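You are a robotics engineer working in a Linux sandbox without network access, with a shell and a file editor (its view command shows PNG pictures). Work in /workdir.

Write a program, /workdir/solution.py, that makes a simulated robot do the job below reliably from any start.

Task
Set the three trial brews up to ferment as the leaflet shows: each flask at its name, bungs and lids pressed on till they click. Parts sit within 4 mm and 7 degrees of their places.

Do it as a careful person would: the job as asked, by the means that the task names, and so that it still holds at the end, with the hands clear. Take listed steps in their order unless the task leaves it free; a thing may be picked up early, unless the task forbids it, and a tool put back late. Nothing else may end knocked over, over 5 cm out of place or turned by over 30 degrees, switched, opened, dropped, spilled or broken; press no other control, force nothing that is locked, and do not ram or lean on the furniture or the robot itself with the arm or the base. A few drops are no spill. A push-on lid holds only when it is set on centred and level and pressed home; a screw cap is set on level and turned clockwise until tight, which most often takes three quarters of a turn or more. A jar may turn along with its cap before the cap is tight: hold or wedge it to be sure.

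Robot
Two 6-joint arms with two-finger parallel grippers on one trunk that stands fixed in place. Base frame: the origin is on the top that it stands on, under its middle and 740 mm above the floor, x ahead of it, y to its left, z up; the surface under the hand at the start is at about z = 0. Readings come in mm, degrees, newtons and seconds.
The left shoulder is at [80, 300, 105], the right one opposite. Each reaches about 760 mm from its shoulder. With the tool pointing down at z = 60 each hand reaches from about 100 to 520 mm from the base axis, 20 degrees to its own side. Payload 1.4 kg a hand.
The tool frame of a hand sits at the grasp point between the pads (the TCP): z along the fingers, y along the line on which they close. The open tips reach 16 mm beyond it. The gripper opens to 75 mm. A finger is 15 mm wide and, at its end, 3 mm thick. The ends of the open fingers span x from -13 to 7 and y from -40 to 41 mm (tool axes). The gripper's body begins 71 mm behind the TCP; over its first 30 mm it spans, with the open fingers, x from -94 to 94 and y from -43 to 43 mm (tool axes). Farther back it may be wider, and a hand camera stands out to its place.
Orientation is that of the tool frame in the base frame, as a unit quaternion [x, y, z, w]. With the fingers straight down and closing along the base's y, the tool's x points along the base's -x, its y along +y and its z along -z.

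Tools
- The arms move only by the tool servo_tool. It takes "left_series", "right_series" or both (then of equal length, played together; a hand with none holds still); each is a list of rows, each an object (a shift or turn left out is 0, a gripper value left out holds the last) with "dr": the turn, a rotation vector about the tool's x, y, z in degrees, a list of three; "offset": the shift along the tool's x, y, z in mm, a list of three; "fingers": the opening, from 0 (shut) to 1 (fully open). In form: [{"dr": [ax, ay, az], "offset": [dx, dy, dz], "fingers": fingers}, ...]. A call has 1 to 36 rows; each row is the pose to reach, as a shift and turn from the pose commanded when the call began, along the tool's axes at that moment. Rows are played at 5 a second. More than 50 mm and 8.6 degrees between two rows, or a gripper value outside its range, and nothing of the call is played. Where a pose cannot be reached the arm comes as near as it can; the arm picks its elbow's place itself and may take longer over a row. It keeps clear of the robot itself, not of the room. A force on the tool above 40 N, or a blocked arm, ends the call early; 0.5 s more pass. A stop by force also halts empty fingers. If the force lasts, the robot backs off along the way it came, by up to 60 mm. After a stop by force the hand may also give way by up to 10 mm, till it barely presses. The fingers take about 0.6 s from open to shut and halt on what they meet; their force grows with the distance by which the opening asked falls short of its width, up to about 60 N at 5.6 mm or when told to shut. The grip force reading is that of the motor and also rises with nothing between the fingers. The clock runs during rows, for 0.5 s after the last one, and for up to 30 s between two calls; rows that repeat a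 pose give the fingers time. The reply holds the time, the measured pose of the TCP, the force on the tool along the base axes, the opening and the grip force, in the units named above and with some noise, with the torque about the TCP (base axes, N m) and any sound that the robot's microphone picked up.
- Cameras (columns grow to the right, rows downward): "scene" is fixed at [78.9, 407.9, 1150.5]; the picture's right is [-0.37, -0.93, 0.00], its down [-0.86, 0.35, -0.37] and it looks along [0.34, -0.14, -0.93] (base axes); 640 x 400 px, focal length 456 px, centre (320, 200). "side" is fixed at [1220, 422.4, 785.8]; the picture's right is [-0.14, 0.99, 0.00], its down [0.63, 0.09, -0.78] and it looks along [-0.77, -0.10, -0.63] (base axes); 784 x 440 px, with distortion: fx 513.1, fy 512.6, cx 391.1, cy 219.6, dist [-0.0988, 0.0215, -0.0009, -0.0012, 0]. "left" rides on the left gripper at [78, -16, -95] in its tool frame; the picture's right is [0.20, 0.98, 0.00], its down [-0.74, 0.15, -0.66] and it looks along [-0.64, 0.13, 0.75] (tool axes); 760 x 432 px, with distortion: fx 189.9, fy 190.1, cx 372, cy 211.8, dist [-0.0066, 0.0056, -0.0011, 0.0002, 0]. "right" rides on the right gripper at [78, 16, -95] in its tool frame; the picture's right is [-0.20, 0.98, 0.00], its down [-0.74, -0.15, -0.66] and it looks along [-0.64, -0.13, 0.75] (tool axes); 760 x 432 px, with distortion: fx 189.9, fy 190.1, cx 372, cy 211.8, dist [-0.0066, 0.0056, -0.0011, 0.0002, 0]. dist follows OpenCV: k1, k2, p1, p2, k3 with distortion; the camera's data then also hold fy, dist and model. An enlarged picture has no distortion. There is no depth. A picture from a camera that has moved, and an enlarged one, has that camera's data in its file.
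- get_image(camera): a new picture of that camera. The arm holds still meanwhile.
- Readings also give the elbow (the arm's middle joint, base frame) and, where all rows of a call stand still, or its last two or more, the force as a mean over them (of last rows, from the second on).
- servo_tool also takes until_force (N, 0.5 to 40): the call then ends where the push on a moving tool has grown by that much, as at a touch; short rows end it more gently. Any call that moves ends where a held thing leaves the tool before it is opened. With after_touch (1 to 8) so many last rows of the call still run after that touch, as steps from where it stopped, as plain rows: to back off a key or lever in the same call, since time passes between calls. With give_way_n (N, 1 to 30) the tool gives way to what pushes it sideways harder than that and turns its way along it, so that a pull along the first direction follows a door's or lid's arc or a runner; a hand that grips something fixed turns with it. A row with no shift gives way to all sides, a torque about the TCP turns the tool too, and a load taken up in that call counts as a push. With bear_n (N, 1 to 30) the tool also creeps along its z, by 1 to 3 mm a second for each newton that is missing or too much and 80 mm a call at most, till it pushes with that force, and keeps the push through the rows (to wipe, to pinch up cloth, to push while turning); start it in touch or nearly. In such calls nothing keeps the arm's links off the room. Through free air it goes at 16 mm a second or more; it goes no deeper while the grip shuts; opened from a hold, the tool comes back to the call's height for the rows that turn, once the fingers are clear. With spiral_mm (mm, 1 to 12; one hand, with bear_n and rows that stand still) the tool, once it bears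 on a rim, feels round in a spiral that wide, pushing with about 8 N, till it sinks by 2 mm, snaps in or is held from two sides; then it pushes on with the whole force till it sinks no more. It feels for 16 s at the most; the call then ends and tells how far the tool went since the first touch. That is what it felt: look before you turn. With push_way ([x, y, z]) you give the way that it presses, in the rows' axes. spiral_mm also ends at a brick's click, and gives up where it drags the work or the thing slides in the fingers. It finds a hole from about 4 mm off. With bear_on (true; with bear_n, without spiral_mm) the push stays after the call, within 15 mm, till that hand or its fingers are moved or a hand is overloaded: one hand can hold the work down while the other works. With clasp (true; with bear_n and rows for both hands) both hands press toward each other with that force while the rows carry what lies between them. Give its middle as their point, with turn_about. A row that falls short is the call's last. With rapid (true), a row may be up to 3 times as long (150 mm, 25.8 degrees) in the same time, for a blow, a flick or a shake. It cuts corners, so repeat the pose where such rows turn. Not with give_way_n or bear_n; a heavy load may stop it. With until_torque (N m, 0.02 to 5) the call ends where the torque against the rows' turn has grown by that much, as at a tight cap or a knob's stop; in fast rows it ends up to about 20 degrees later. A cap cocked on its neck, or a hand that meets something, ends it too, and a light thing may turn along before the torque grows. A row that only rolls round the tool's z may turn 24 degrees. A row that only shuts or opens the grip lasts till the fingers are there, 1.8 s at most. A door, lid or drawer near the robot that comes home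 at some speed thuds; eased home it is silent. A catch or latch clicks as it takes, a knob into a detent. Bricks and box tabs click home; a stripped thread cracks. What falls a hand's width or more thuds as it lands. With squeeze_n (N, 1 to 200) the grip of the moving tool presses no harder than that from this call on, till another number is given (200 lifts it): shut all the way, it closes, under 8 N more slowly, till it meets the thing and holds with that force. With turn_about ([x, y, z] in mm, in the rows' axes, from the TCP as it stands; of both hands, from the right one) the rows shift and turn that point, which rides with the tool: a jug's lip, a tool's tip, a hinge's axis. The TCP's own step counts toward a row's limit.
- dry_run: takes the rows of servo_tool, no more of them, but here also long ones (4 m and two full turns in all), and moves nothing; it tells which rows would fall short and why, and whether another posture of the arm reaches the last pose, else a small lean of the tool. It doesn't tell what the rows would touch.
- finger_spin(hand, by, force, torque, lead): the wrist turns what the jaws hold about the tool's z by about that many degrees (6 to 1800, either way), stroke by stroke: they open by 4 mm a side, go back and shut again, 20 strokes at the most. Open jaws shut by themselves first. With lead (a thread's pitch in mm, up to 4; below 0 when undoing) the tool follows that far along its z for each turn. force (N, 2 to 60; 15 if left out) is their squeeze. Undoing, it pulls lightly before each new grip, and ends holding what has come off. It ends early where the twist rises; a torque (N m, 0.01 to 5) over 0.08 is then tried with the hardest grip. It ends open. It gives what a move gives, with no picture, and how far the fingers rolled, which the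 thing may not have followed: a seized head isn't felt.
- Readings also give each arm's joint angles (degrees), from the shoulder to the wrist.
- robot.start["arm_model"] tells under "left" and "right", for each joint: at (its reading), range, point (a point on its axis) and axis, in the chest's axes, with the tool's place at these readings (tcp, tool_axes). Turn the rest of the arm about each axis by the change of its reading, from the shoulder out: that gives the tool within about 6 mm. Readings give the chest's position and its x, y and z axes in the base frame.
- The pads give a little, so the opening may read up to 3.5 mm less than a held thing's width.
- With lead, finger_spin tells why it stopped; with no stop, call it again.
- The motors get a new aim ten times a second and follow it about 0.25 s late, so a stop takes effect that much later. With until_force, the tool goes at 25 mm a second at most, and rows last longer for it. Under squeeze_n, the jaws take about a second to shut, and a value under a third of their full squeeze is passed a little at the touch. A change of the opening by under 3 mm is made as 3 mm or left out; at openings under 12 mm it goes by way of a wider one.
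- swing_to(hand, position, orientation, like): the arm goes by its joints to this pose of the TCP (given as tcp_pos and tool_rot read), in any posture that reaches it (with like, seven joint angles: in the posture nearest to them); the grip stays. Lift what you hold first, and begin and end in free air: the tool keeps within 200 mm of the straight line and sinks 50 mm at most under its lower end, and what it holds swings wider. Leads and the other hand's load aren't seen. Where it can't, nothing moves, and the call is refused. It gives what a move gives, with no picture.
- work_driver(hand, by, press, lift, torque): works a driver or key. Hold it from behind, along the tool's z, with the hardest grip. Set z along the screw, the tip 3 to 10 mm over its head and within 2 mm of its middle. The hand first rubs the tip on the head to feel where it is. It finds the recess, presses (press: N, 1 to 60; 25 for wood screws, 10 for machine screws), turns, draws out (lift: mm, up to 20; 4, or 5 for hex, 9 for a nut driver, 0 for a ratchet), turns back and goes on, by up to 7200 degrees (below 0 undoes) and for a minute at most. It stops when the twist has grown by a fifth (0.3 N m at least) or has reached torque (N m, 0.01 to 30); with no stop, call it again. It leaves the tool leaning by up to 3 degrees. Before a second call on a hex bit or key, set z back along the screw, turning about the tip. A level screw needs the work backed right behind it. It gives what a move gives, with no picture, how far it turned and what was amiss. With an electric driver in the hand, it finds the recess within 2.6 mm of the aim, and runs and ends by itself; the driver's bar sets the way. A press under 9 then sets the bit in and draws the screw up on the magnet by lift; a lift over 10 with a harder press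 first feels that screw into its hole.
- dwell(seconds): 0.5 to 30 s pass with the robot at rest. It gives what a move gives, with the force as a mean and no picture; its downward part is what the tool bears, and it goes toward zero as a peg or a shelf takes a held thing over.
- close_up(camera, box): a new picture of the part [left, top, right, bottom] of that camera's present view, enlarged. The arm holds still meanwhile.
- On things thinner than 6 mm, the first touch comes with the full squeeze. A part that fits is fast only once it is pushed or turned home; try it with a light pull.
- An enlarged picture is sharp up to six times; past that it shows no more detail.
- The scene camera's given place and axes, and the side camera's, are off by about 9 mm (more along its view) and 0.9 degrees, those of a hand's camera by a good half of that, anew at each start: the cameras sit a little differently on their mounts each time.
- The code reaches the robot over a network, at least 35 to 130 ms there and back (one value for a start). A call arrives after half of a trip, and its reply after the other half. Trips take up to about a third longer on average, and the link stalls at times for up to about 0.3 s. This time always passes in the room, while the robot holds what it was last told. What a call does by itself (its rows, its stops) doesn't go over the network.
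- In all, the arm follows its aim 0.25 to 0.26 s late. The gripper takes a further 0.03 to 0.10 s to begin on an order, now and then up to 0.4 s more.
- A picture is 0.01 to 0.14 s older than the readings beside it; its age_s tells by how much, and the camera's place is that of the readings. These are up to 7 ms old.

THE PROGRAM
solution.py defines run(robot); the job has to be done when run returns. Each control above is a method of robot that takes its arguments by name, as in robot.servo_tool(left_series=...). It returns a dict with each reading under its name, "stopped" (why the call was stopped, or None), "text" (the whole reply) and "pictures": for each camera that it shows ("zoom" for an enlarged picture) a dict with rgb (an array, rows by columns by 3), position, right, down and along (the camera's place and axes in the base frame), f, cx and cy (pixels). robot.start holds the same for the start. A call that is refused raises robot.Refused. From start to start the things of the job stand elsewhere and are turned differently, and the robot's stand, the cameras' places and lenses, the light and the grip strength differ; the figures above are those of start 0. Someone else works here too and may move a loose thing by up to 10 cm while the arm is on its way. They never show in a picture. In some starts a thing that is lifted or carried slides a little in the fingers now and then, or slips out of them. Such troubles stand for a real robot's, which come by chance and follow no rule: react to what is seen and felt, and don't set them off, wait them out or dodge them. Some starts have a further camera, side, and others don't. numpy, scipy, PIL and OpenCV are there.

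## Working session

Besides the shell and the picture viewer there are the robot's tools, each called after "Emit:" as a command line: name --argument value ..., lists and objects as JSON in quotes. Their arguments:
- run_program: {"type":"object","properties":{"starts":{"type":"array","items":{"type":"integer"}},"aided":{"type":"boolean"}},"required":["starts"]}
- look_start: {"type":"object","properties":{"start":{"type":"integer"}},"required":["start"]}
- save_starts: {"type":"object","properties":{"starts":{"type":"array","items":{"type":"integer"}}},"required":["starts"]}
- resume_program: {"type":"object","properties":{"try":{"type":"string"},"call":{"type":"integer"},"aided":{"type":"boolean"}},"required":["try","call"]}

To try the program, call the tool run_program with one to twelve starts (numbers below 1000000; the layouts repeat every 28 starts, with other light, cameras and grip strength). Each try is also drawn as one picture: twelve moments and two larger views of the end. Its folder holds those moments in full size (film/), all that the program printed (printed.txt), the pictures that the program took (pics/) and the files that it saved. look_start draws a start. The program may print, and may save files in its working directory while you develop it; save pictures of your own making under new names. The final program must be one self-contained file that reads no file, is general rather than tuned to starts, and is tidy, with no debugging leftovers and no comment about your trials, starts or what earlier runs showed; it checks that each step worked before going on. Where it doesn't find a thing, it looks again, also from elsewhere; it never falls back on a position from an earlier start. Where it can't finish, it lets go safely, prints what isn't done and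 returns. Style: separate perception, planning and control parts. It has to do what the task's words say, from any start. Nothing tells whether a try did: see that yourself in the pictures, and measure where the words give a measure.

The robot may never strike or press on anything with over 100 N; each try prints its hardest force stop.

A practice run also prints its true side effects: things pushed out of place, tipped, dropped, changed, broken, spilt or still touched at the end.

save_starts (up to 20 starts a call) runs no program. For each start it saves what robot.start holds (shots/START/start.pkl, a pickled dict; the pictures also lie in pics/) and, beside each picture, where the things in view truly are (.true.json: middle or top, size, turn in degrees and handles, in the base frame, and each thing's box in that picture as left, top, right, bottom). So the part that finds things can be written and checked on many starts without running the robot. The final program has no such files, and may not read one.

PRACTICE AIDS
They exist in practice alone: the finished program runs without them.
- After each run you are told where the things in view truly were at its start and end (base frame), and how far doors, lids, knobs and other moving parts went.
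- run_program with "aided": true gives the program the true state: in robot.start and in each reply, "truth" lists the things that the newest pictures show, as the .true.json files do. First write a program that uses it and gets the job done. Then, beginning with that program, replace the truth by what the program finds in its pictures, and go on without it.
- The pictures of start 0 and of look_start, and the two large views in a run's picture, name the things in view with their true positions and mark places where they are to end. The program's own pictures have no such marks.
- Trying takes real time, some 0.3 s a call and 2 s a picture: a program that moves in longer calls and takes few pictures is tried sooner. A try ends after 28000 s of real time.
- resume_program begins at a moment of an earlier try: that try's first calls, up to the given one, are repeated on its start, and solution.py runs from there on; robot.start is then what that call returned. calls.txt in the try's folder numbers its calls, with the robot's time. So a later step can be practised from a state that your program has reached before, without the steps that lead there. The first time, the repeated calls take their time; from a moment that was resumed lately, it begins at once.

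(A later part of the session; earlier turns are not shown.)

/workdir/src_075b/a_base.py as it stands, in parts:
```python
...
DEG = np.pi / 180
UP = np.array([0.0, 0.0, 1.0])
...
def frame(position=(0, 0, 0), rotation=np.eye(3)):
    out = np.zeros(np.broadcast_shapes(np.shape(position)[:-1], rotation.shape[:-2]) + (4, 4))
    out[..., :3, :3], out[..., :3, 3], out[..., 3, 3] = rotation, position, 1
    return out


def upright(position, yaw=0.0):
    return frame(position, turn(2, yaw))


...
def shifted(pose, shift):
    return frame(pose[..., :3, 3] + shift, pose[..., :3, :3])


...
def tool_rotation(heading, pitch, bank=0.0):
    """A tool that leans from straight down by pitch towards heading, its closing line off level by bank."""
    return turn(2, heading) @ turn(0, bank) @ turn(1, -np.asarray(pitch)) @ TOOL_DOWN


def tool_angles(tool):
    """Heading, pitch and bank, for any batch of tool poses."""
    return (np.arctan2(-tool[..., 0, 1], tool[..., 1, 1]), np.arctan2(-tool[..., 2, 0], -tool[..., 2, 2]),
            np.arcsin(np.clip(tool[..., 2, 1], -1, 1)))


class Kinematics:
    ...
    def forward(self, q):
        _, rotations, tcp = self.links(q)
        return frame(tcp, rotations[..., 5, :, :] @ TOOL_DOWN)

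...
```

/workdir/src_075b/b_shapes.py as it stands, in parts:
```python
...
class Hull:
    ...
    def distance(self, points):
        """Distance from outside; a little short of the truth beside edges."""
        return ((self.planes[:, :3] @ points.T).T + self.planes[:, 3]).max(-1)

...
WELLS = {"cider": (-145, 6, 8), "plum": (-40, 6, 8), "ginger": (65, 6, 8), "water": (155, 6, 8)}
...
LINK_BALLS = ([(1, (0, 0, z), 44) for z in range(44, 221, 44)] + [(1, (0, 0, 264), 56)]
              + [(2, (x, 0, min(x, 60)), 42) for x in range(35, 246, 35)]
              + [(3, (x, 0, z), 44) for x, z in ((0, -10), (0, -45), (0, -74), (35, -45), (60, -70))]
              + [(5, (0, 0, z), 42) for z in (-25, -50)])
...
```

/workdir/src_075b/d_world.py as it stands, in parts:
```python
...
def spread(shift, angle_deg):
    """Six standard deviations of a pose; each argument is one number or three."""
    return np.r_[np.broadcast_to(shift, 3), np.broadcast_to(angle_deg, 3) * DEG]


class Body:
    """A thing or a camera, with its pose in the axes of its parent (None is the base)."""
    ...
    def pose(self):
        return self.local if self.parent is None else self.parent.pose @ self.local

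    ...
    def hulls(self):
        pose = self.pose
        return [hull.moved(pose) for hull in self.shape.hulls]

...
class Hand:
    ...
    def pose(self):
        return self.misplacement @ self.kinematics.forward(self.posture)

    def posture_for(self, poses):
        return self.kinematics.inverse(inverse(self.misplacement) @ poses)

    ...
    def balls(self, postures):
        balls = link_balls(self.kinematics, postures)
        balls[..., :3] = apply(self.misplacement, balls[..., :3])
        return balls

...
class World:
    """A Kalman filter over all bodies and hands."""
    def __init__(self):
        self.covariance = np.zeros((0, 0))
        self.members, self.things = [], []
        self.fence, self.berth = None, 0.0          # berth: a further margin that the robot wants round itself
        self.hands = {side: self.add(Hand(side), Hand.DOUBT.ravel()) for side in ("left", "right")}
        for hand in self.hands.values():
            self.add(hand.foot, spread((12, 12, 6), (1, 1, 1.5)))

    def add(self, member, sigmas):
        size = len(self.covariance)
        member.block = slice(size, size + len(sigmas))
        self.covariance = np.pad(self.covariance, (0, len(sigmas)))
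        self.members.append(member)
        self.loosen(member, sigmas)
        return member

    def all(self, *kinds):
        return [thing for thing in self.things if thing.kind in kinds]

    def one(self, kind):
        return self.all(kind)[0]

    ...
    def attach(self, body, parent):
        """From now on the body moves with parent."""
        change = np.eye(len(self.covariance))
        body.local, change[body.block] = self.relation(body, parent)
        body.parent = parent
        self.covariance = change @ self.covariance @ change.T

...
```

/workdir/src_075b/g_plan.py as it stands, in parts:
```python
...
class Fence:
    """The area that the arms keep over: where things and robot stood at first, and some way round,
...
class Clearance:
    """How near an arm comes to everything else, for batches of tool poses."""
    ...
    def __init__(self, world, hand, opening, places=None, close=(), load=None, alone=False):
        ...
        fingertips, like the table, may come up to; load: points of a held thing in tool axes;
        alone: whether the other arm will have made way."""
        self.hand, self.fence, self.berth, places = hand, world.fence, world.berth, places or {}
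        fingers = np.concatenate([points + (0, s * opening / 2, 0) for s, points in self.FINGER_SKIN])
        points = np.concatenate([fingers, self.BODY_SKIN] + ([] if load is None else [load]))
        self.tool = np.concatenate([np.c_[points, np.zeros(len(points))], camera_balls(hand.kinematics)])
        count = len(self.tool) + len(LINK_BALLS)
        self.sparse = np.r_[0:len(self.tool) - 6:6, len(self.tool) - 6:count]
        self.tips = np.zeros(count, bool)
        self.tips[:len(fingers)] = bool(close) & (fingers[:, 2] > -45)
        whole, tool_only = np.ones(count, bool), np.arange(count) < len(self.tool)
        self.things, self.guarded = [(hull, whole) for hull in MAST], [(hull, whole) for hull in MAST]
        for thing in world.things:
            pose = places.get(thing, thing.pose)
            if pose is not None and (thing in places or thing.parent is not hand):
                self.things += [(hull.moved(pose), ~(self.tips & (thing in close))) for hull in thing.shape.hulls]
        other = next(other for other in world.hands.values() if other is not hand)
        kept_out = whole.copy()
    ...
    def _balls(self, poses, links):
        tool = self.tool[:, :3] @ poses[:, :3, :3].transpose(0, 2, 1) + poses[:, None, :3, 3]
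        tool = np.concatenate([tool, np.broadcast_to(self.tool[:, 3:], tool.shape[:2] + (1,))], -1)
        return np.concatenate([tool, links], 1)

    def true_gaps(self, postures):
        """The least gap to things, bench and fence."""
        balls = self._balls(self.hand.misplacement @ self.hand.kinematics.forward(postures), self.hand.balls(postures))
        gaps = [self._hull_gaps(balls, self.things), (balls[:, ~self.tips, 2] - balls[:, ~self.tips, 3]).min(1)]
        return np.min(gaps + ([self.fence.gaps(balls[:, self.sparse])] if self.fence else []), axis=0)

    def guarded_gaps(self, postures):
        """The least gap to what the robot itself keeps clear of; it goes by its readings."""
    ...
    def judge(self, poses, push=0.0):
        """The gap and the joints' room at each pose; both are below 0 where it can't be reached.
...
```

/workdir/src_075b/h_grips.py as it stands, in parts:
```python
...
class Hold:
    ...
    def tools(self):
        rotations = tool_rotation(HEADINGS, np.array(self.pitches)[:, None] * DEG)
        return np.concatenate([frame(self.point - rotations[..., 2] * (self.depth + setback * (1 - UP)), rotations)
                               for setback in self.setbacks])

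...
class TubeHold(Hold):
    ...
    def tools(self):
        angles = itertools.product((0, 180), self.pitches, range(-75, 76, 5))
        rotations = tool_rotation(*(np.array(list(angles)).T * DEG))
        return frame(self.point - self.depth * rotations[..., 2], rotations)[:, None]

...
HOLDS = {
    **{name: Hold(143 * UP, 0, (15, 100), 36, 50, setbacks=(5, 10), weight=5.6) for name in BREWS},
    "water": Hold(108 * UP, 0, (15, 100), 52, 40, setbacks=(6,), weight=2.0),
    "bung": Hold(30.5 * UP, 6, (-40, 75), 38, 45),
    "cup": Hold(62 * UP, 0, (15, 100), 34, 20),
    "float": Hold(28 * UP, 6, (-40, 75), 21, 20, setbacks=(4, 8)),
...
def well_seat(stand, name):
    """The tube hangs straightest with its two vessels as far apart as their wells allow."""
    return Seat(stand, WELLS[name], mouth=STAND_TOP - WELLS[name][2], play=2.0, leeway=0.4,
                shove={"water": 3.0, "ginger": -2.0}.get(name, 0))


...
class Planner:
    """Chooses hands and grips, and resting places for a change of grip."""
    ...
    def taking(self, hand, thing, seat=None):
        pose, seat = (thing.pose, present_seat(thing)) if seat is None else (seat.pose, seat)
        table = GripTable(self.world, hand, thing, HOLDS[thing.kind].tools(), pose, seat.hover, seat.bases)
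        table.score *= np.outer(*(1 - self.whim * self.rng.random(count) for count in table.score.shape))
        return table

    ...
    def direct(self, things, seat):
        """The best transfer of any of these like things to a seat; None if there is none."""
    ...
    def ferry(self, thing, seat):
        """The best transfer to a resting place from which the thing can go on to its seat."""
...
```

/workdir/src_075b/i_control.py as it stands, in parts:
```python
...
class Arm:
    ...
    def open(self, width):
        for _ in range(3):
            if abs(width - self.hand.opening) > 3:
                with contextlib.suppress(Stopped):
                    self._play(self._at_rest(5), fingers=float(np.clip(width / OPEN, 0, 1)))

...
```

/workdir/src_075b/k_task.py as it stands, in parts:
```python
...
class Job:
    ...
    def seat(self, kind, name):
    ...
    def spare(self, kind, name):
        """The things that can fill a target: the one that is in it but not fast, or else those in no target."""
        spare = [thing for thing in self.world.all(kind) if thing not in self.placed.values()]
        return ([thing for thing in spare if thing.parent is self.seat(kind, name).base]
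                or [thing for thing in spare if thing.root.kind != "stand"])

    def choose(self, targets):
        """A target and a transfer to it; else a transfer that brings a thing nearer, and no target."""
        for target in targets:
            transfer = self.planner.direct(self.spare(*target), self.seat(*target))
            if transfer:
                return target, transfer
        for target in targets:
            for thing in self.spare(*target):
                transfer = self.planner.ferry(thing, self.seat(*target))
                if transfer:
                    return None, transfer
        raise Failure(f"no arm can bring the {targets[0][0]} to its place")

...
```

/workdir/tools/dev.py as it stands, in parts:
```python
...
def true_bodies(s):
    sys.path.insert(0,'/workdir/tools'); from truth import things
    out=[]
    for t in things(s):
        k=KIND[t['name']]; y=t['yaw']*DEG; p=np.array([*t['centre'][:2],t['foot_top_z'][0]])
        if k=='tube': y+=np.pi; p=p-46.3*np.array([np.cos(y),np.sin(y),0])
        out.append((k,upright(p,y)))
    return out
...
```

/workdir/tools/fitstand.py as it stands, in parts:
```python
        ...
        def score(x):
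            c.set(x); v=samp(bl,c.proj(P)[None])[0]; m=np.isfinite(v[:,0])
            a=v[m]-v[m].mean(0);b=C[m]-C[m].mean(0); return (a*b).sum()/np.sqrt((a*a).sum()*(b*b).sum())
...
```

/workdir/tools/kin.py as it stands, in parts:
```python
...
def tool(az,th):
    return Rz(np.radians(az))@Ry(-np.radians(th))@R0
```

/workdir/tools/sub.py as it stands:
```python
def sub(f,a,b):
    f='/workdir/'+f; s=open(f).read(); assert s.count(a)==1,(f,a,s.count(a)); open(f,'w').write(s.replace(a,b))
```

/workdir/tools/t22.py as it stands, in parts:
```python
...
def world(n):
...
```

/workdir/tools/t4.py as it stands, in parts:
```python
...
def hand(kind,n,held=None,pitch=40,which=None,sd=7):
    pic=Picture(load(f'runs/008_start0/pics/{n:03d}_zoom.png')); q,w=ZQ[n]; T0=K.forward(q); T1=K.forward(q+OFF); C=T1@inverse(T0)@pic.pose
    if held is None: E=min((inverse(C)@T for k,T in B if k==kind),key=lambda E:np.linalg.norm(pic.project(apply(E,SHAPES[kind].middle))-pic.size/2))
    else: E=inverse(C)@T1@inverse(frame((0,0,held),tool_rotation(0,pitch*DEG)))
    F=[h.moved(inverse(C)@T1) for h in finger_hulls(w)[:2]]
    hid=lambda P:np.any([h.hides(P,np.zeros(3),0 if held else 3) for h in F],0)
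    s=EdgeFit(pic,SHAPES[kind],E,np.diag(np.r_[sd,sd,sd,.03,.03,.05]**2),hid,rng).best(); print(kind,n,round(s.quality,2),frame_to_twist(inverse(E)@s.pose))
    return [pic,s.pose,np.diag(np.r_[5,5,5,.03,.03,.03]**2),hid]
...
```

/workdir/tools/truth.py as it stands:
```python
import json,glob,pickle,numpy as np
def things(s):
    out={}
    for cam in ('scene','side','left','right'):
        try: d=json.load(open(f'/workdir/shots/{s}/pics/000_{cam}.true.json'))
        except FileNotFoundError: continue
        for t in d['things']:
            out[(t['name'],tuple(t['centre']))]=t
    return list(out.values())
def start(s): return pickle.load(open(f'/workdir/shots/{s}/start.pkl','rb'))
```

View /workdir/shots/27/pics/000_scene.png

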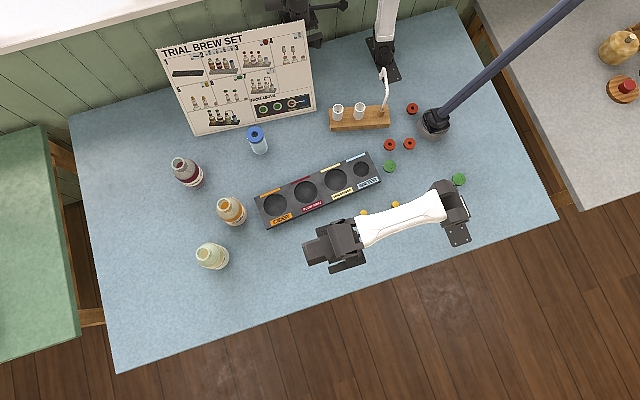

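```bash
cd /workdir; cat > tools/t80.py <<'E'
exec(open('tools/dev.py').read())
W=World()
for k,p in true_bodies(27):
    b=W.add(Body(k,p),spread(1,1)); W.things.append(b)
st=W.one('stand')
for n in ('water','ginger','cider'):
    b=W.one(n); b.parent=st; b.local=upright(WELLS[n])
for h in W.hands.values():
    h.read=h.command=np.array([h.kinematics.sign*70,-20,-10,-12,0,0])*DEG
W.fence=Fence(W)
H=W.hands['right']; T=W.one('plum'); K=H.kinematics
print(W.one('leaflet').pose[:3,3], [h.corners.round() for h in W.one('leaflet').hulls()])
cl=Clearance(W,H,62,{T:T.pose},(T,),alone=True)
for z in (143,135):
  for setback in (5,10,14,18,22):
    rot=tool_rotation(np.arange(0,40,2.5)*DEG,np.arange(60,120,2.5)[:,None]*DEG)
    poses=frame(T.pose[:3,3]+z*UP-rot[...,2]*setback*(1-UP),rot)
    g,r=cl.judge(poses.reshape(-1,4,4)); g=g.reshape(poses.shape[:2]); r=r.reshape(g.shape)
    i=np.unravel_index(r.argmax(),r.shape); q=H.posture_for(poses[i])
    print(z,setback,'best room',np.degrees(r[i]).round(1),'gap',g[i].round(1),'pitch',60+2.5*i[0],'heading',2.5*i[1],np.degrees(q).round(1), (r>0).sum())
E
python3 tools/t80.py; grep -n "cider\|def flask" -A6 src/b_shapes.py | head -60; grep -n "FINGER_HULLS =" -B12 -A12 src/b_shapes.py
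```

```text
[ 551. -296.    0.] [array([[ 769., -218.,    0.],
       [ 760., -311.,  265.],
       [ 752., -410.,    0.],
       [ 760., -317.,  265.],
       [ 350., -182.,    0.],
       [ 342., -275.,  265.],
       [ 333., -374.,    0.],
       [ 342., -281.,  265.]])]
143 5 best room 3.4 gap -35.9 pitch 102.5 heading 17.5 [  16.4   77.7  -57.7 -122.5    1.1   -0.2] 55
143 10 best room 5.7 gap -33.0 pitch 102.5 heading 17.5 [  16.4   74.8  -51.9 -125.4    1.1   -0.2] 108
143 14 best room 7.3 gap -30.8 pitch 102.5 heading 17.5 [  16.4   72.9  -48.1 -127.4    1.1   -0.2] 149
143 18 best room 8.6 gap -28.6 pitch 102.5 heading 17.5 [  16.4   71.3  -44.7 -129.1    1.1   -0.2] 178
143 22 best room 9.8 gap -26.5 pitch 102.5 heading 17.5 [  16.4   69.8  -41.7 -130.6    1.1   -0.2] 202
135 5 best room 3.6 gap -36.5 pitch 102.5 heading 17.5 [  16.4   78.3  -57.2 -123.7    1.1   -0.2] 57
135 10 best room 5.9 gap -33.8 pitch 102.5 heading 17.5 [  16.4   75.5  -51.5 -126.6    1.1   -0.2] 113
135 14 best room 7.4 gap -31.7 pitch 102.5 heading 17.5 [  16.4   73.7  -47.7 -128.5    1.1   -0.2] 154
135 18 best room 8.7 gap -29.6 pitch 102.5 heading 17.5 [  16.4   72.   -44.4 -130.1    1.1   -0.2] 186
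135 22 best room 10.0 gap -27.6 pitch 102.5 heading 17.5 [  16.4   70.5  -41.4 -131.7    1.1   -0.2] 207
14:    "cider": ((195, 128, 30), 0.06, 0.5),
15-    "plum": ((112, 32, 56), 0.07, 0.45),
16-    "ginger": ((192, 186, 138), 0.035, 0.5),
17-    "water": ((160, 192, 215), 0.04, 0.3),
18-    "paper": ((214, 208, 188), 0.035, 0.2),
19-    "white": ((179, 187, 191), 0.05, 0.0),
20-    "wood": ((178, 134, 76), 0.045, 0.6),
--
273:BREWS = ("cider", "plum", "ginger")
274-VESSELS = BREWS + ("water",)
275:WELLS = {"cider": (-145, 6, 8), "plum": (-40, 6, 8), "ginger": (65, 6, 8), "water": (155, 6, 8)}
276-STAND_TOP = 24.0
277-CUP_SEATS = ((-75, 0, 10), (-5, 0, 10))
278-FLOAT_SEAT = (0, 0, 35)
279-TUBE_SEAT = (70, 0, 5)
280-TUBE_SPAN = 90.0
281-
--
283:def flask_shape(liquid):
284-    return Shape([Lathe([(0, 0, liquid, ""), (33, 0, liquid, ""), (34.5, 3, liquid, ""), (34.5, 16, liquid, "|"),
285-                         (34.5, 32, liquid, ""), (36.25, 39.5, "paper", "o|"), (36.25, 75.9, liquid, "o"),
286-                         (34.5, 84, liquid, "|"), (34.5, 105.5, "any", "o"), (34.5, 110, "any", "|"),
287-                         (18, 127, "any", "o|"), (18, 151, "any", ""), (19.2, 151, "any", "|"),
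288-                         (19.2, 155, "any", "o"), (14.4, 155, "any", "o"), (14.4, 130, "any", "")])],
289-                 [round_hull([(36, 0), (36, 109), (18, 127)]), round_hull([(18, 127), (19, 155)])])
344-    """The open fingers' edges as the hand's own camera sees them."""
345-    outer = np.array([(7, 39.3, 15.4), (7.3, 43.9, -12.5), (8.8, 53, -36)])
346-    inner = np.array([(6.7, 37.2, 16), (-4.8, 37.3, 16.2), (-17.2, 37.4, 3.4), (-32.4, 38.2, -13.2)])
347-    strokes = [Stroke(line * (1, s, 1), (0, s * way, 0), "dark") for line, way in ((outer, -1), (inner, 1))
348-               for s in (-1, 1)]
349-    return Shape(strokes, [box_hull((-32, -53, -36), (10, 53, 16))])
350-
351-
352-OPEN = 75.0
353-# A finger in tool axes as (x, thickness, z): its tip, and the rest up to the gripper's body.
354-FINGER_PARTS = (((7, 2.5, 16), (-6, 2.5, 16), (7, 6.5, -12), (-32, 4, -12)),
355-                ((7, 6.5, -12), (-32, 4, -12), (7, 28, -68), (-50, 28, -68), (-100, 20, -68), (-100, 14, -62)))
356:FINGER_HULLS = [(s, Hull([(x, s * y, z) for x, thick, z in part for y in (0, thick)]))
357-                for s in (-1, 1) for part in FINGER_PARTS]
358-GRIPPER_BODY = box_hull((-100, -56, -105), (6, 56, -68))
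359-LINK_BALLS = ([(1, (0, 0, z), 44) for z in range(44, 221, 44)] + [(1, (0, 0, 264), 56)]
360-              + [(2, (x, 0, min(x, 60)), 42) for x in range(35, 246, 35)]
361-              + [(3, (x, 0, z), 44) for x, z in ((0, -10), (0, -45), (0, -74), (35, -45), (60, -70))]
362-              + [(5, (0, 0, z), 42) for z in (-25, -50)])
363-MAST = [round_hull([(50, 0), (50, 25), (40, 90)]),
364-        Hull([(x + dx, y, z) for x, z in ((3, 80), (-170, 600)) for dx in (-22, 22) for y in (-22, 22)])]
365-
366-
367-def finger_hulls(opening):
368-    return [hull.moved(frame((0, s * opening / 2, 0))) for s, hull in FINGER_HULLS]
```

```bash
cd /workdir; python3 - <<'E'
s=open('tools/t80.py').read()
s=s[:s.index('for z in (143')]+'''
for z in (143,):
  for setback in (0,5,10,14,18):
   for least in (0.5,2.5):
    rot=tool_rotation(np.arange(-40,40,2.5)*DEG,np.arange(60,120,2.5)[:,None]*DEG)
    poses=frame(T.pose[:3,3]+z*UP-rot[...,2]*setback*(1-UP),rot)
    g,r=cl.judge(poses.reshape(-1,4,4)); g=g.reshape(poses.shape[:2]); r=r.reshape(g.shape)
    g[r<least*DEG]=-99
    i=np.unravel_index(g.argmax(),r.shape); q=H.posture_for(poses[i])
    b=H.balls(q); d=W.one('leaflet').hulls()[0].distance(b[:,:3])
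    print(z,setback,'room',np.degrees(r[i]).round(1),'gap',g[i].round(1),'pitch',60+2.5*i[0],'heading',-40+2.5*i[1],np.degrees(q).round(1), d[4:9].round())
from truth import things
print([t for t in things(27) if t['name']=='leaflet'])
'''
open('tools/t80.py','w').write(s)
E
python3 tools/t80.py; grep -n "def leaflet_shape" -A14 src/b_shapes.py; python3 - <<'E'
import cv2
a=cv2.imread('/workdir/shots/27/pics/000_side.png'); b=cv2.imread('/workdir/shots/27/pics/000_scene.png')
cv2.imwrite('/workdir/out/l27.png',cv2.resize(a,None,fx=1.5,fy=1.5,interpolation=cv2.INTER_CUBIC))
E
```

```text
[ 551. -296.    0.] [array([[ 769., -218.,    0.],
       [ 760., -311.,  265.],
       [ 752., -410.,    0.],
       [ 760., -317.,  265.],
       [ 350., -182.,    0.],
       [ 342., -275.,  265.],
       [ 333., -374.,    0.],
       [ 342., -281.,  265.]])]
143 0 room -57.3 gap -99.0 pitch 60.0 heading -40.0 [ 24.8   nan   nan   nan -51.6 -46.8] [nan nan nan nan nan]
143 0 room -57.3 gap -99.0 pitch 60.0 heading -40.0 [ 24.8   nan   nan   nan -51.6 -46.8] [nan nan nan nan nan]
143 5 room 1.2 gap -31.2 pitch 100.0 heading 7.5 [  19.3   79.2  -63.2 -116.2  -11.6    2.1] [64. 25. 50. 70. 80.]
143 5 room 2.5 gap -32.8 pitch 102.5 heading 10.0 [  18.6   78.8  -60.  -121.5   -8.4    1.9] [63. 23. 46. 66. 75.]
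143 10 room 0.9 gap -24.1 pitch 97.5 heading 2.5 [  20.9   78.5  -64.1 -112.3  -18.2    2.5] [67. 32. 58. 80. 91.]
143 10 room 3.2 gap -25.1 pitch 100.0 heading 5.0 [  20.2   76.9  -58.4 -118.9  -14.9    2.7] [67. 31. 56. 77. 86.]
143 14 room 1.6 gap -19.6 pitch 97.5 heading 0.0 [  21.7   77.6  -62.2 -113.5  -21.5    3. ] [69. 36. 63. 85. 96.]
143 14 room 3.4 gap -20.3 pitch 97.5 heading 2.5 [  21.    75.4  -57.8 -115.5  -18.3    2.5] [69. 36. 61. 83. 93.]
143 18 room 1.9 gap -15.8 pitch 97.5 heading -2.5 [  22.6   77.3  -61.5 -114.1  -24.8    3.5] [ 71.  40.  67.  90. 101.]
143 18 room 2.5 gap -16.1 pitch 100.0 heading -2.5 [  22.6   77.7  -59.9 -118.8  -24.7    4.6] [ 71.  40.  67.  89. 100.]
[{'name': 'leaflet', 'centre': [551.0, -296.0, 133.0], 'size': [420.0, 193.0, 265.0], 'yaw': 175.0, 'tilt': 0, 'foot_top_z': [0.0, 265.0], 'box': [378, 161, 575, 437]}]
299:def leaflet_shape():
300-    card = Block((420, 193, 265), "paper", top_width=6)
301-    return Shape([card], [card.hull])
302-
303-
304-SHAPES = {
305-    "stand": stand_shape(),
306-    **{name: flask_shape(name) for name in BREWS},
307-    "water": Shape([Lathe([(0, 0, "any", ""), (25.1, 0, "any", ""), (25.1, 8, "any", "|"), (25.1, 92, "any", ""),
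308-                           (25.1, 104, "blue", ""), (26, 104, "blue", "o|"), (26, 115, "blue", "o"),
309-                           (10.4, 115, "blue", "o"), (8, 112.6, "blue", "")])],
310-                   [round_hull([(26, 0), (26, 115)])]),
311-    "bung": Shape([Lathe([(0, 0, "red", ""), (11.8, 0, "red", "o|"), (13.8, 7.5, "red", "|"), (13.8, 16, "red", ""),
312-                          (19, 16, "red", "o|"), (19, 28, "red", "o"), (6.6, 28, "red", "o"), (5.2, 26.6, "red", "")],
313-                         step=2.5)],
```

View /workdir/out/l27.png

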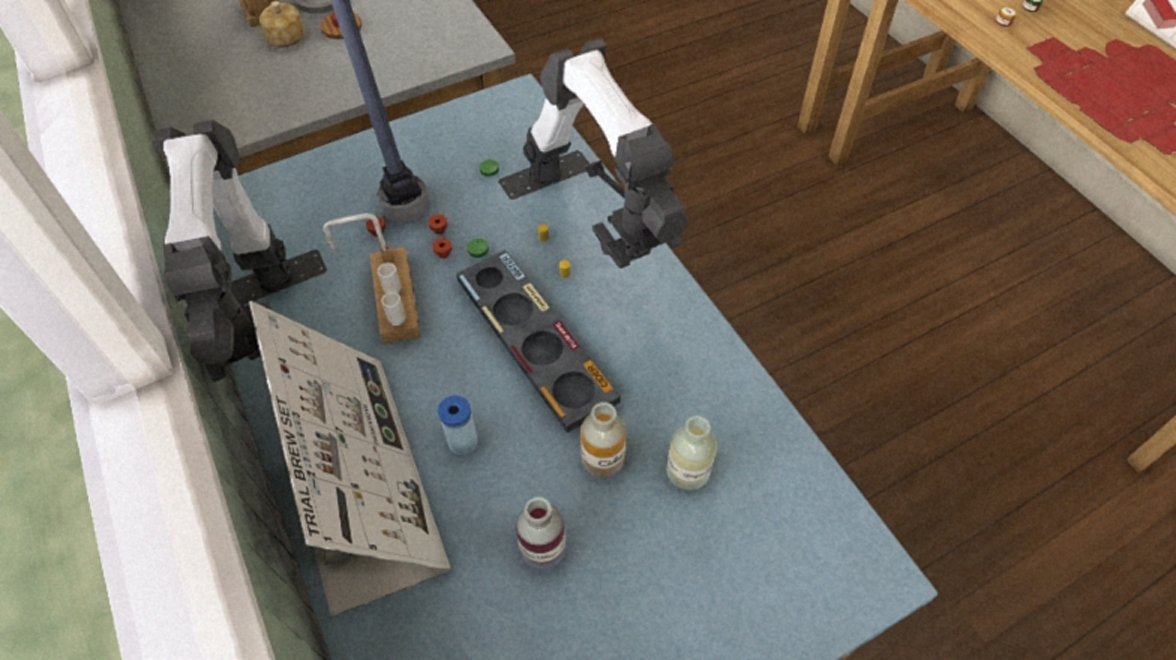

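```bash
cd /workdir; python3 - <<'E'
exec(open('tools/sub.py').read())
sub('src/d_world.py',"""        self.fence, self.berth = None, 0.0          # berth: a further margin that the robot wants round itself
""","""        self.fence = None
        self.berth = 0.0          # a further margin that the robot wants round itself
        self.daring = 0.0         # how much of the margin round the elbows is given up, where there is no other way
""")
sub('src/g_plan.py',"""        self.tips = np.zeros(count, bool)
""","""        self.slimming = world.daring * (np.arange(count) == len(self.tool) + ELBOW_BALL)
        self.tips = np.zeros(count, bool)
""")
sub('src/g_plan.py',"""self.hand.balls(postures))
        gaps = [""","""self.hand.balls(postures))
        balls[..., 3] -= self.slimming
        gaps = [""")
sub('src/b_shapes.py',"""MAST = [round_hull""","""ELBOW_BALL = 5
MAST = [round_hull""")
sub('src/k_task.py',"""        for target in targets:
            transfer = self.planner.direct(self.spare(*target), self.seat(*target))
            if transfer:
                return target, transfer
        for target in targets:
            for thing in self.spare(*target):
                transfer = self.planner.ferry(thing, self.seat(*target))
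                if transfer:
                    return None, transfer
""","""        for self.world.daring in (0.0, 18.0, 36.0):
            for target in targets:
                transfer = self.planner.direct(self.spare(*target), self.seat(*target))
                if transfer:
                    return target, transfer
            for target in targets:
                for thing in self.spare(*target):
                    transfer = self.planner.ferry(thing, self.seat(*target))
                    if transfer:
                        return None, transfer
""")
E
cat > tools/t81.py <<'E'
exec(open('tools/dev.py').read())
W=World()
for k,p in true_bodies(27):
    b=W.add(Body(k,p),spread(1,1)); W.things.append(b)
st=W.one('stand')
h=W.add(Body('holder',upright((226,-105,0),166*DEG)),spread(1,1)); W.things.append(h)
for b in W.all('cup','tube'): W.attach(b,h)
for h in W.hands.values():
    h.read=h.command=np.array([h.kinematics.sign*70,-20,-10,-12,0,0])*DEG
W.fence=Fence(W); P=Planner(W)
def show(t): 
    return None if t is None else (t.hand.side,t.thing.kind,round(t.score,3),np.degrees([t.grip.heading,tool_angles(t.grip.tool)[1]]).round(),t.grip.tool[:3,3].round(),t.grip.away.round(),t.seat.pose[:3,3].round())
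for n in ('water','ginger','cider'):
    b=W.one(n); print(n,show(P.direct([b],well_seat(st,n))))
    b.parent=st; b.local=upright(WELLS[n])
T=W.one('plum')
for W.daring in (0,18,30,36,42):
    t0=time.time(); print(W.daring,P.taking(W.hands['right'],T).score.max(),show(P.direct([T],well_seat(st,'plum'))),show(P.ferry(T,well_seat(st,'plum'))),time.time()-t0)
E
python3 tools/t81.py
```

```text
water ('left', 'water', np.float64(0.997), array([-38.,  60.]), array([  0.,   0., 108.]), array([-31.,  25.,  23.]), array([282.,  70.,   8.]))
ginger ('left', 'ginger', np.float64(0.577), array([-10.,  90.]), array([  0.,   0., 143.]), array([-45.,   8.,   0.]), array([372.,  77.,   8.]))
cider ('left', 'cider', np.float64(0.89), array([-17.,  75.]), array([  0.,   0., 143.]), array([-42.,  13.,  12.]), array([581.,  96.,   8.]))
0 -1.0 None None 0.5238499641418457
18 -1.0 None None 0.5201988220214844
30 -1.0 None None 0.5099565982818604
36 -1.0 None None 0.5120570659637451
42 -1.0 None None 0.5123178958892822
```

```bash
cd /workdir; cat >> tools/t81.py <<'E'
W.daring=36; H=W.hands['right']; hold=HOLDS['plum']
poses=T.pose@hold.tools()
cl=Clearance(W,H,hold.opening,{T:T.pose},(T,),alone=True)
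flat=poses.reshape(-1,4,4); g,r=cl.judge(flat)
for i in np.argsort(-np.where(r>0,g,-99))[:8]:
    q=H.posture_for(flat[i])[None]
    out=[]
    for sh in (36*UP,-46*flat[i][:3,2],45*UP):
        a,b=cl.judge(shifted(flat[i],sh)[None]); out.append((a.round(1),np.degrees(b).round(1)))
    print(np.degrees(tool_angles(flat[i])).round(),(flat[i][:3,3]-T.pose[:3,3]).round(),g[i].round(1),np.degrees(r[i]).round(1),cl.true_gaps(q),cl.guarded_gaps(q),out)
    balls=cl._balls(H.kinematics.forward(q),H.balls(q)); print('  fence',W.fence.gaps(balls[:,cl.sparse]))
E
python3 tools/t81.py | tail -16
```

```text
[ 6. 95.  0.] [-10.  -1. 143.] 10.3 1.8 [10.29] [40.] [(array([-1.]), array([-57.3])), (array([15.7]), array([16.1])), (array([-1.]), array([-57.3]))]
  fence [103.64]
[  6. 100.   0.] [-10.  -1. 143.] 10.3 3.6 [10.26] [40.] [(array([11.1]), array([1.])), (array([14.1]), array([16.6])), (array([-1.]), array([-0.3]))]
  fence [103.7]
[13. 95.  0.] [-10.  -2. 143.] 5.5 4.0 [5.46] [40.] [(array([5.6]), array([0.2])), (array([15.4]), array([17.1])), (array([-1.]), array([-2.1]))]
  fence [101.19]
[  6. 100.   0.] [ -5.  -1. 143.] 5.2 0.3 [5.24] [40.] [(array([-1.]), array([-57.3])), (array([14.1]), array([15.6])), (array([-1.]), array([-57.3]))]
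  fence [103.8]
[ 13. 100.   0.] [-10.  -2. 143.] 4.4 5.4 [4.38] [40.] [(array([6.7]), array([3.4])), (array([13.6]), array([17.6])), (array([6.9]), array([2.6]))]
  fence [101.24]
[13. 95.  0.] [ -5.  -1. 143.] 1.5 0.8 [1.5] [40.] [(array([-1.]), array([-57.3])), (array([15.]), array([16.1])), (array([-1.]), array([-57.3]))]
  fence [101.39]
[ 13. 100.   0.] [ -5.  -1. 143.] 1.4 2.9 [1.36] [40.] [(array([-1.]), array([-0.1])), (array([13.1]), array([16.7])), (array([-1.]), array([-2.1]))]
  fence [101.39]
[21. 95.  0.] [ -9.  -4. 143.] -5.6 3.8 [-5.62] [40.] [(array([-1.]), array([-0.1])), (array([1.8]), array([17.])), (array([-1.]), array([-3.]))]
  fence [98.87]
```

```bash
cd /workdir; python3 - <<'E'
exec(open('tools/sub.py').read())
sub('src/d_world.py',"how much of the margin round the elbows is given up, where there is no other way","the share of the margin round the arms' links that is given up")
sub('src/g_plan.py',"""        self.slimming = world.daring * (np.arange(count) == len(self.tool) + ELBOW_BALL)
""","""        self.slimming = world.daring * np.r_[np.zeros(len(self.tool)), LINK_MARGINS]
""")
sub('src/b_shapes.py',"""ELBOW_BALL = 5
""","""LINK_MARGINS = [radius - 18 if link < 3 else 0 for link, _, radius in LINK_BALLS]
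""")
sub('src/k_task.py',"(0.0, 18.0, 36.0)","(0.0, 0.5, 1.0)")
E
sed -i 's/(0,18,30,36,42)/(0,.5,1)/; s/W.daring=36/W.daring=1/' tools/t81.py; python3 tools/t81.py | head -8
```

```text
water ('left', 'water', np.float64(0.997), array([-38.,  60.]), array([  0.,   0., 108.]), array([-31.,  25.,  23.]), array([282.,  70.,   8.]))
ginger ('left', 'ginger', np.float64(0.577), array([-10.,  90.]), array([  0.,   0., 143.]), array([-45.,   8.,   0.]), array([372.,  77.,   8.]))
cider ('left', 'cider', np.float64(0.89), array([-17.,  75.]), array([  0.,   0., 143.]), array([-42.,  13.,  12.]), array([581.,  96.,   8.]))
0 -1.0 None None 0.5055506229400635
0.5 -1.0 None None 0.5138752460479736
1 0.10098876522979909 ('right', 'plum', np.float64(0.107), array([ 13., 100.]), array([  9.,   4., 143.]), array([-53., -13.,   8.]), array([476.,  87.,   8.])) ('right', 'plum', np.float64(0.107), array([ 13., 100.]), array([  9.,   4., 143.]), array([-53., -13.,   8.]), array([595., -90.,   0.])) 3.895756483078003
[ 6. 95.  0.] [-10.  -1. 143.] 12.3 1.8 [12.29] [40.] [(array([-1.]), array([-57.3])), (array([26.2]), array([16.1])), (array([-1.]), array([-57.3]))]
  fence [103.64]
```

```bash
cd /workdir; python3 - <<'E'
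exec(open('tools/sub.py').read())
sub('src/h_grips.py','"ginger": -2.0','"ginger": -4.0')
E
awk '/\[66[0-9] t/{f=1} f' runs/075_start85/log.txt | cut -c1-140 | grep -v "round\| miss \| bear " | head -70
```

```text
(no output)
```

```bash
cd /workdir; grep -n "FAIL" runs/075_start87/log.txt | cut -c1-150; awk '/\[6[5-9][0-9] t/{f=1} f' runs/075_start87/log.txt | cut -c1-140 | grep -v "round\| bear " | head -75
```

```text
490:   FAIL press stopped in row 8 (left hand): the force on the tool passed its limit at 40 N (the readings are from after the stop); the commanded p
644:  FAIL glide out of reach, approached as far as the arm can: row 2 (row 2: the arm would meet the robot's body; short by 3.0 mm and 0.0 degrees)
716:  FAIL come_in the arm can't reach there
722:  FAIL put the float can't be set down as it is held
727:  FAIL put the float can't be set down as it is held
813:  FAIL take the lid has been moved
  [650 t758] _let_go L on holder h62/p-38
  true [('float', [368, 28, 47], -95, 0), ('older', [346, -7, 35], -125, 0)]
 [652 t761] confirm L float on holder
  [653] glide miss [ 1.  -1.3 -2.4] z 98.9
  [654] left holder 68/68, float 61/62 at [-40.8  -0.9  31.8] tilt 0.3
== checkpoint 654 placed 10 real 1757 wait 1667
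[654 t764] place float:ci
 chose ('float', 'cider') 1.1 [366.7  21.3]
 [654 t764] park R 1.22
 [654 t764] take L float h-43/p45 on cup
  [660] left float 74/74 at [-40.9  -0.8  32.2] tilt 0.4
  [661] glide miss [-1.1  1.7 -2.7] z 73.0
  [662] come_in miss [-1.4  1.  -2. ] z 62.3
  [663] left float 69/69 at [-40.9  -0.9  32.2] tilt 0.3
  [664] come_in miss [-0.5 -0.4 -0.1] z 64.2
  [665] left float 71/71 at [-40.9  -0.9  32.2] tilt 0.3
  [666] shut 20.2 15.6
  [667] left float 62/63 at [19.8  0.1 25.7] tilt 0.3 w 20.2
  [668] glide miss [ 1.1  2.1 -1. ] z 79.2
  [669] left holder 72/71 at [343.7 -12.5  -0.1] tilt 0.0
  [670] left float 81/81 at [19.8  0.1 25.6] tilt 0.0 w 20.2
  [671] glide miss [-0.3  0.5  0.5] z 104.6
  [672] left holder 74/75 at [343.7 -12.5  -0.1] tilt 0.0
  [673] left float 93/93 at [19.9  0.1 25.5] tilt 0.2 w 20.2
 [673 t787] put L on cup
  leaving 0.92 h12/p45
  [677] left float 86/90 off [ -1.5 -68.1  65.2] tilt [-0.2 -0.6] w 19.7
  [680] left cup 36/89, float 87/88 off [-0.4 -0.5 55.9] tilt [ 2.1 -0.5] w 19.7
  FAIL come_in the arm can't reach there
  true [('flask', [505, 409, 86], -130, 0), ('k cup', [506, 409, 195], -78, 0), ('float', [507, 408, 259], -65, 3), (' bung', [506, 409, 161
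 [680 t794] recover the arm can't reach there
 [680 t794] put L on cup
  leaving -1.0 h-71/p40
  true [('flask', [505, 409, 86], -130, 0), ('k cup', [506, 409, 195], -78, 0), ('float', [507, 408, 259], -65, 3), (' bung', [506, 409, 161
  FAIL put the float can't be set down as it is held
 [680 t794] recover the float can't be set down as it is held
 [680 t794] put L on cup
  leaving -1.0 h-71/p40
  true [('flask', [505, 409, 86], -130, 0), ('k cup', [506, 409, 195], -78, 0), ('float', [507, 408, 259], -65, 3), (' bung', [506, 409, 161
  FAIL put the float can't be set down as it is held
[680 t794] recover the float can't be set down as it is held
leaving 0.95 h-43/p40
[680 t794] put L on holder
 leaving 0.95 h-43/p40
 [684] left float 87/88 off [26.8 66.5 83.5] tilt [-0.1  0.1] w 19.7
 [687] scene holder NO 35/35 off [-1.3 -0.6 42.9] tilt [0.3 0. ] w 19.7
 [688] side holder 47/47 off [-1.3 -0.6 42.9] tilt [0.3 0. ] w 19.7
 [689] left holder 76/76, float 84/85 off [-1.4 -0.6 43. ] tilt [ 0.2 -0. ] w 19.7
 [690] come_in miss [-0.8  0.8 -0.7] z 99.7
 [691] left holder 73/73, float 85/85 off [-1.4 -0.1 35.1] tilt [0.2 0.2] w 19.7
 [692] come_in miss [-0.6  0.4 -0.6] z 92.6
 [693] left holder 74/74, float 84/85 off [-0.7  0.  28.4] tilt [0. 0.] w 19.7
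 [693 t807] _lower L on holder h-43/p40
  [694] glide miss [0.  0.2 0.4] z 83.7
  slid True 75 76 73 45 76 75 30 30 32 24 27 31
  [696] left holder 73/73, float 59/68 off [-0.6  0.5 18.4] tilt [3.7 0. ] w 18.9
  [697] glide miss [0.6 0.8 0.2] z 74.7
  [698] left holder 72/71, float 67/68 off [-0.1  0.1  9.8] tilt [0.3 0.1] w 18.9
  [699] glide miss [-0.9 -0.3  0.2] z 65.2
  [700] left holder 68/68, float 51/54 off [-0.5 -0.2  0. ] tilt [ 0.1 -0. ] w 18.9
  [701] press 2.0 [365.7  23.1  65.2] F [0.1, -0.1, 1.6]
  [702] left holder 69/69, float 56/54 off [-0.4  0.  -0.1] tilt [0.2 0. ] w 18.9
 [702 t816] _let_go L on holder h-43/p40
 true [('float', [368, 27, 47], -110, 0), ('older', [346, -7, 35], -125, 0)]
[704 t820] confirm L float on holder
 [705] glide miss [-0.2  0.7 -2.4] z 97.5
 [706] left holder 73/73, float 70/70 at [-41.1  -1.2  32.4] tilt 1.0
[706 t823] place float:ci
 chose ('float', 'cider') 1.06 [366.5  21.7]
 [706 t823] park R 1.22
 [706 t823] take L float h-43/p50 on cup
  [711] left float 75/75 at [-40.9  -1.   32.2] tilt 0.4
  [712] glide miss [-0.9  0.7 -1.9] z 72.3
  [713] come_in miss [ 1.7 -0.2  0.9] z 64.9
  [714] left float 71/71 at [-40.9  -1.   32.2] tilt 0.4
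```

```bash
cd /workdir; n=$(grep -n "FAIL" runs/075_start85/log.txt | head -1 | cut -d: -f1); sed -n "$((n-10)),\$p" runs/075_start85/log.txt | cut -c1-130 | grep -v " bear \| miss " | head -120 | awk 'NR<32 || /FAIL|\] (put|take|place|recover|find|confirm|_lower)|water/' | head -70
```

```text
  [674] right tube 88/88 at [  71.1 -151.6   -7.4] tilt 0.6 w 7.8
 [674 t827] put R on bung
  leaving 0.57 h92/p60
  [675] round scene st ci 
  [677] round right pl gi wa li bu bu 
  [678] right tube 71/67 off [-15.5 -95.   79.9] [-24.6 -63.6  81.8] tilt [1.2 0.4] w 7.8
  [680] round right pl gi li bu bu 
  [681] scene bung 76/81, tube 67/69 off [-3.4 -2.7 84.6] [-3.3 -2.9 84.6] tilt [-0.   0.3] w 7.8
  [682] right bung 74/74, tube 73/73 off [-3.3 -2.6 84.8] [-3.3 -2.8 84.8] tilt [0.  0.3] w 7.8
  true [('h jar', [247, 170, 66], -144, 0)]
  FAIL put the water isn't where it was
 [682 t834] recover the water isn't where it was
  [682 t834] find water
   [683] scene stand 75/76 at [216.3 318.6   0.4] tilt 0.1
   again scene water False [228.1 161.8]
   [685] right stand 66/66 at [217.2 317.1   0.4] tilt 0.1
   [687] fit water [137. 966.] (0.21, 130)
   again right water False [229.2 160.3]
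   again left stand False [217.2 317.1]
   again left water False [229.2 160.3]
   [689] side stand 78/78 at [216.2 318.8   0.4] tilt 0.1
   again side water False [228.3 162.1]
   [690 t834] park L 1.22
   [690 t834] park R -0.52
   [692] scene stand 76/76 at [216.3 318.6   0.4] tilt 0.1
   [693] scene water 78/81 at [157.1   6.4   7.8] tilt 0.1
 [693 t840] put R on bung
  leaving 0.56 h93/p61
  [694] round scene st ci 
  [696] round right pl gi wa li bu 
  [697] right tube 76/77 off [-60.8 -82.5  87.6] [-64.  -60.9  88.1] tilt [0.3 0.2] w 7.8
  FAIL put the water isn't where it was
 [701 t846] recover the water isn't where it was
  [701 t846] find water
   again scene water False [228.4 161.9]
   again right water False [228.4 161.9]
   again left water False [228.4 161.9]
   again side water False [228.4 161.8]
   [711] scene water 78/81 at [157.1   6.3   7.8] tilt 0.0
 [711 t852] put R on bung
  FAIL put the water isn't where it was
[719 t859] recover the water isn't where it was
 [719 t859] find water
  again scene water False [228.6 161.9]
  again right water False [228.6 161.9]
  again left water False [228.6 161.9]
  again side water False [228.6 161.8]
  [729] scene water 78/81 at [157.1   6.3   7.8] tilt 0.1
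[729 t864] put R on holder
 [751 t880] _lower R on holder h-5/p60
[769 t901] confirm R tube on holder
[771 t904] place tube:gi
 [771 t904] take R tube h-6/p60 on bung
```

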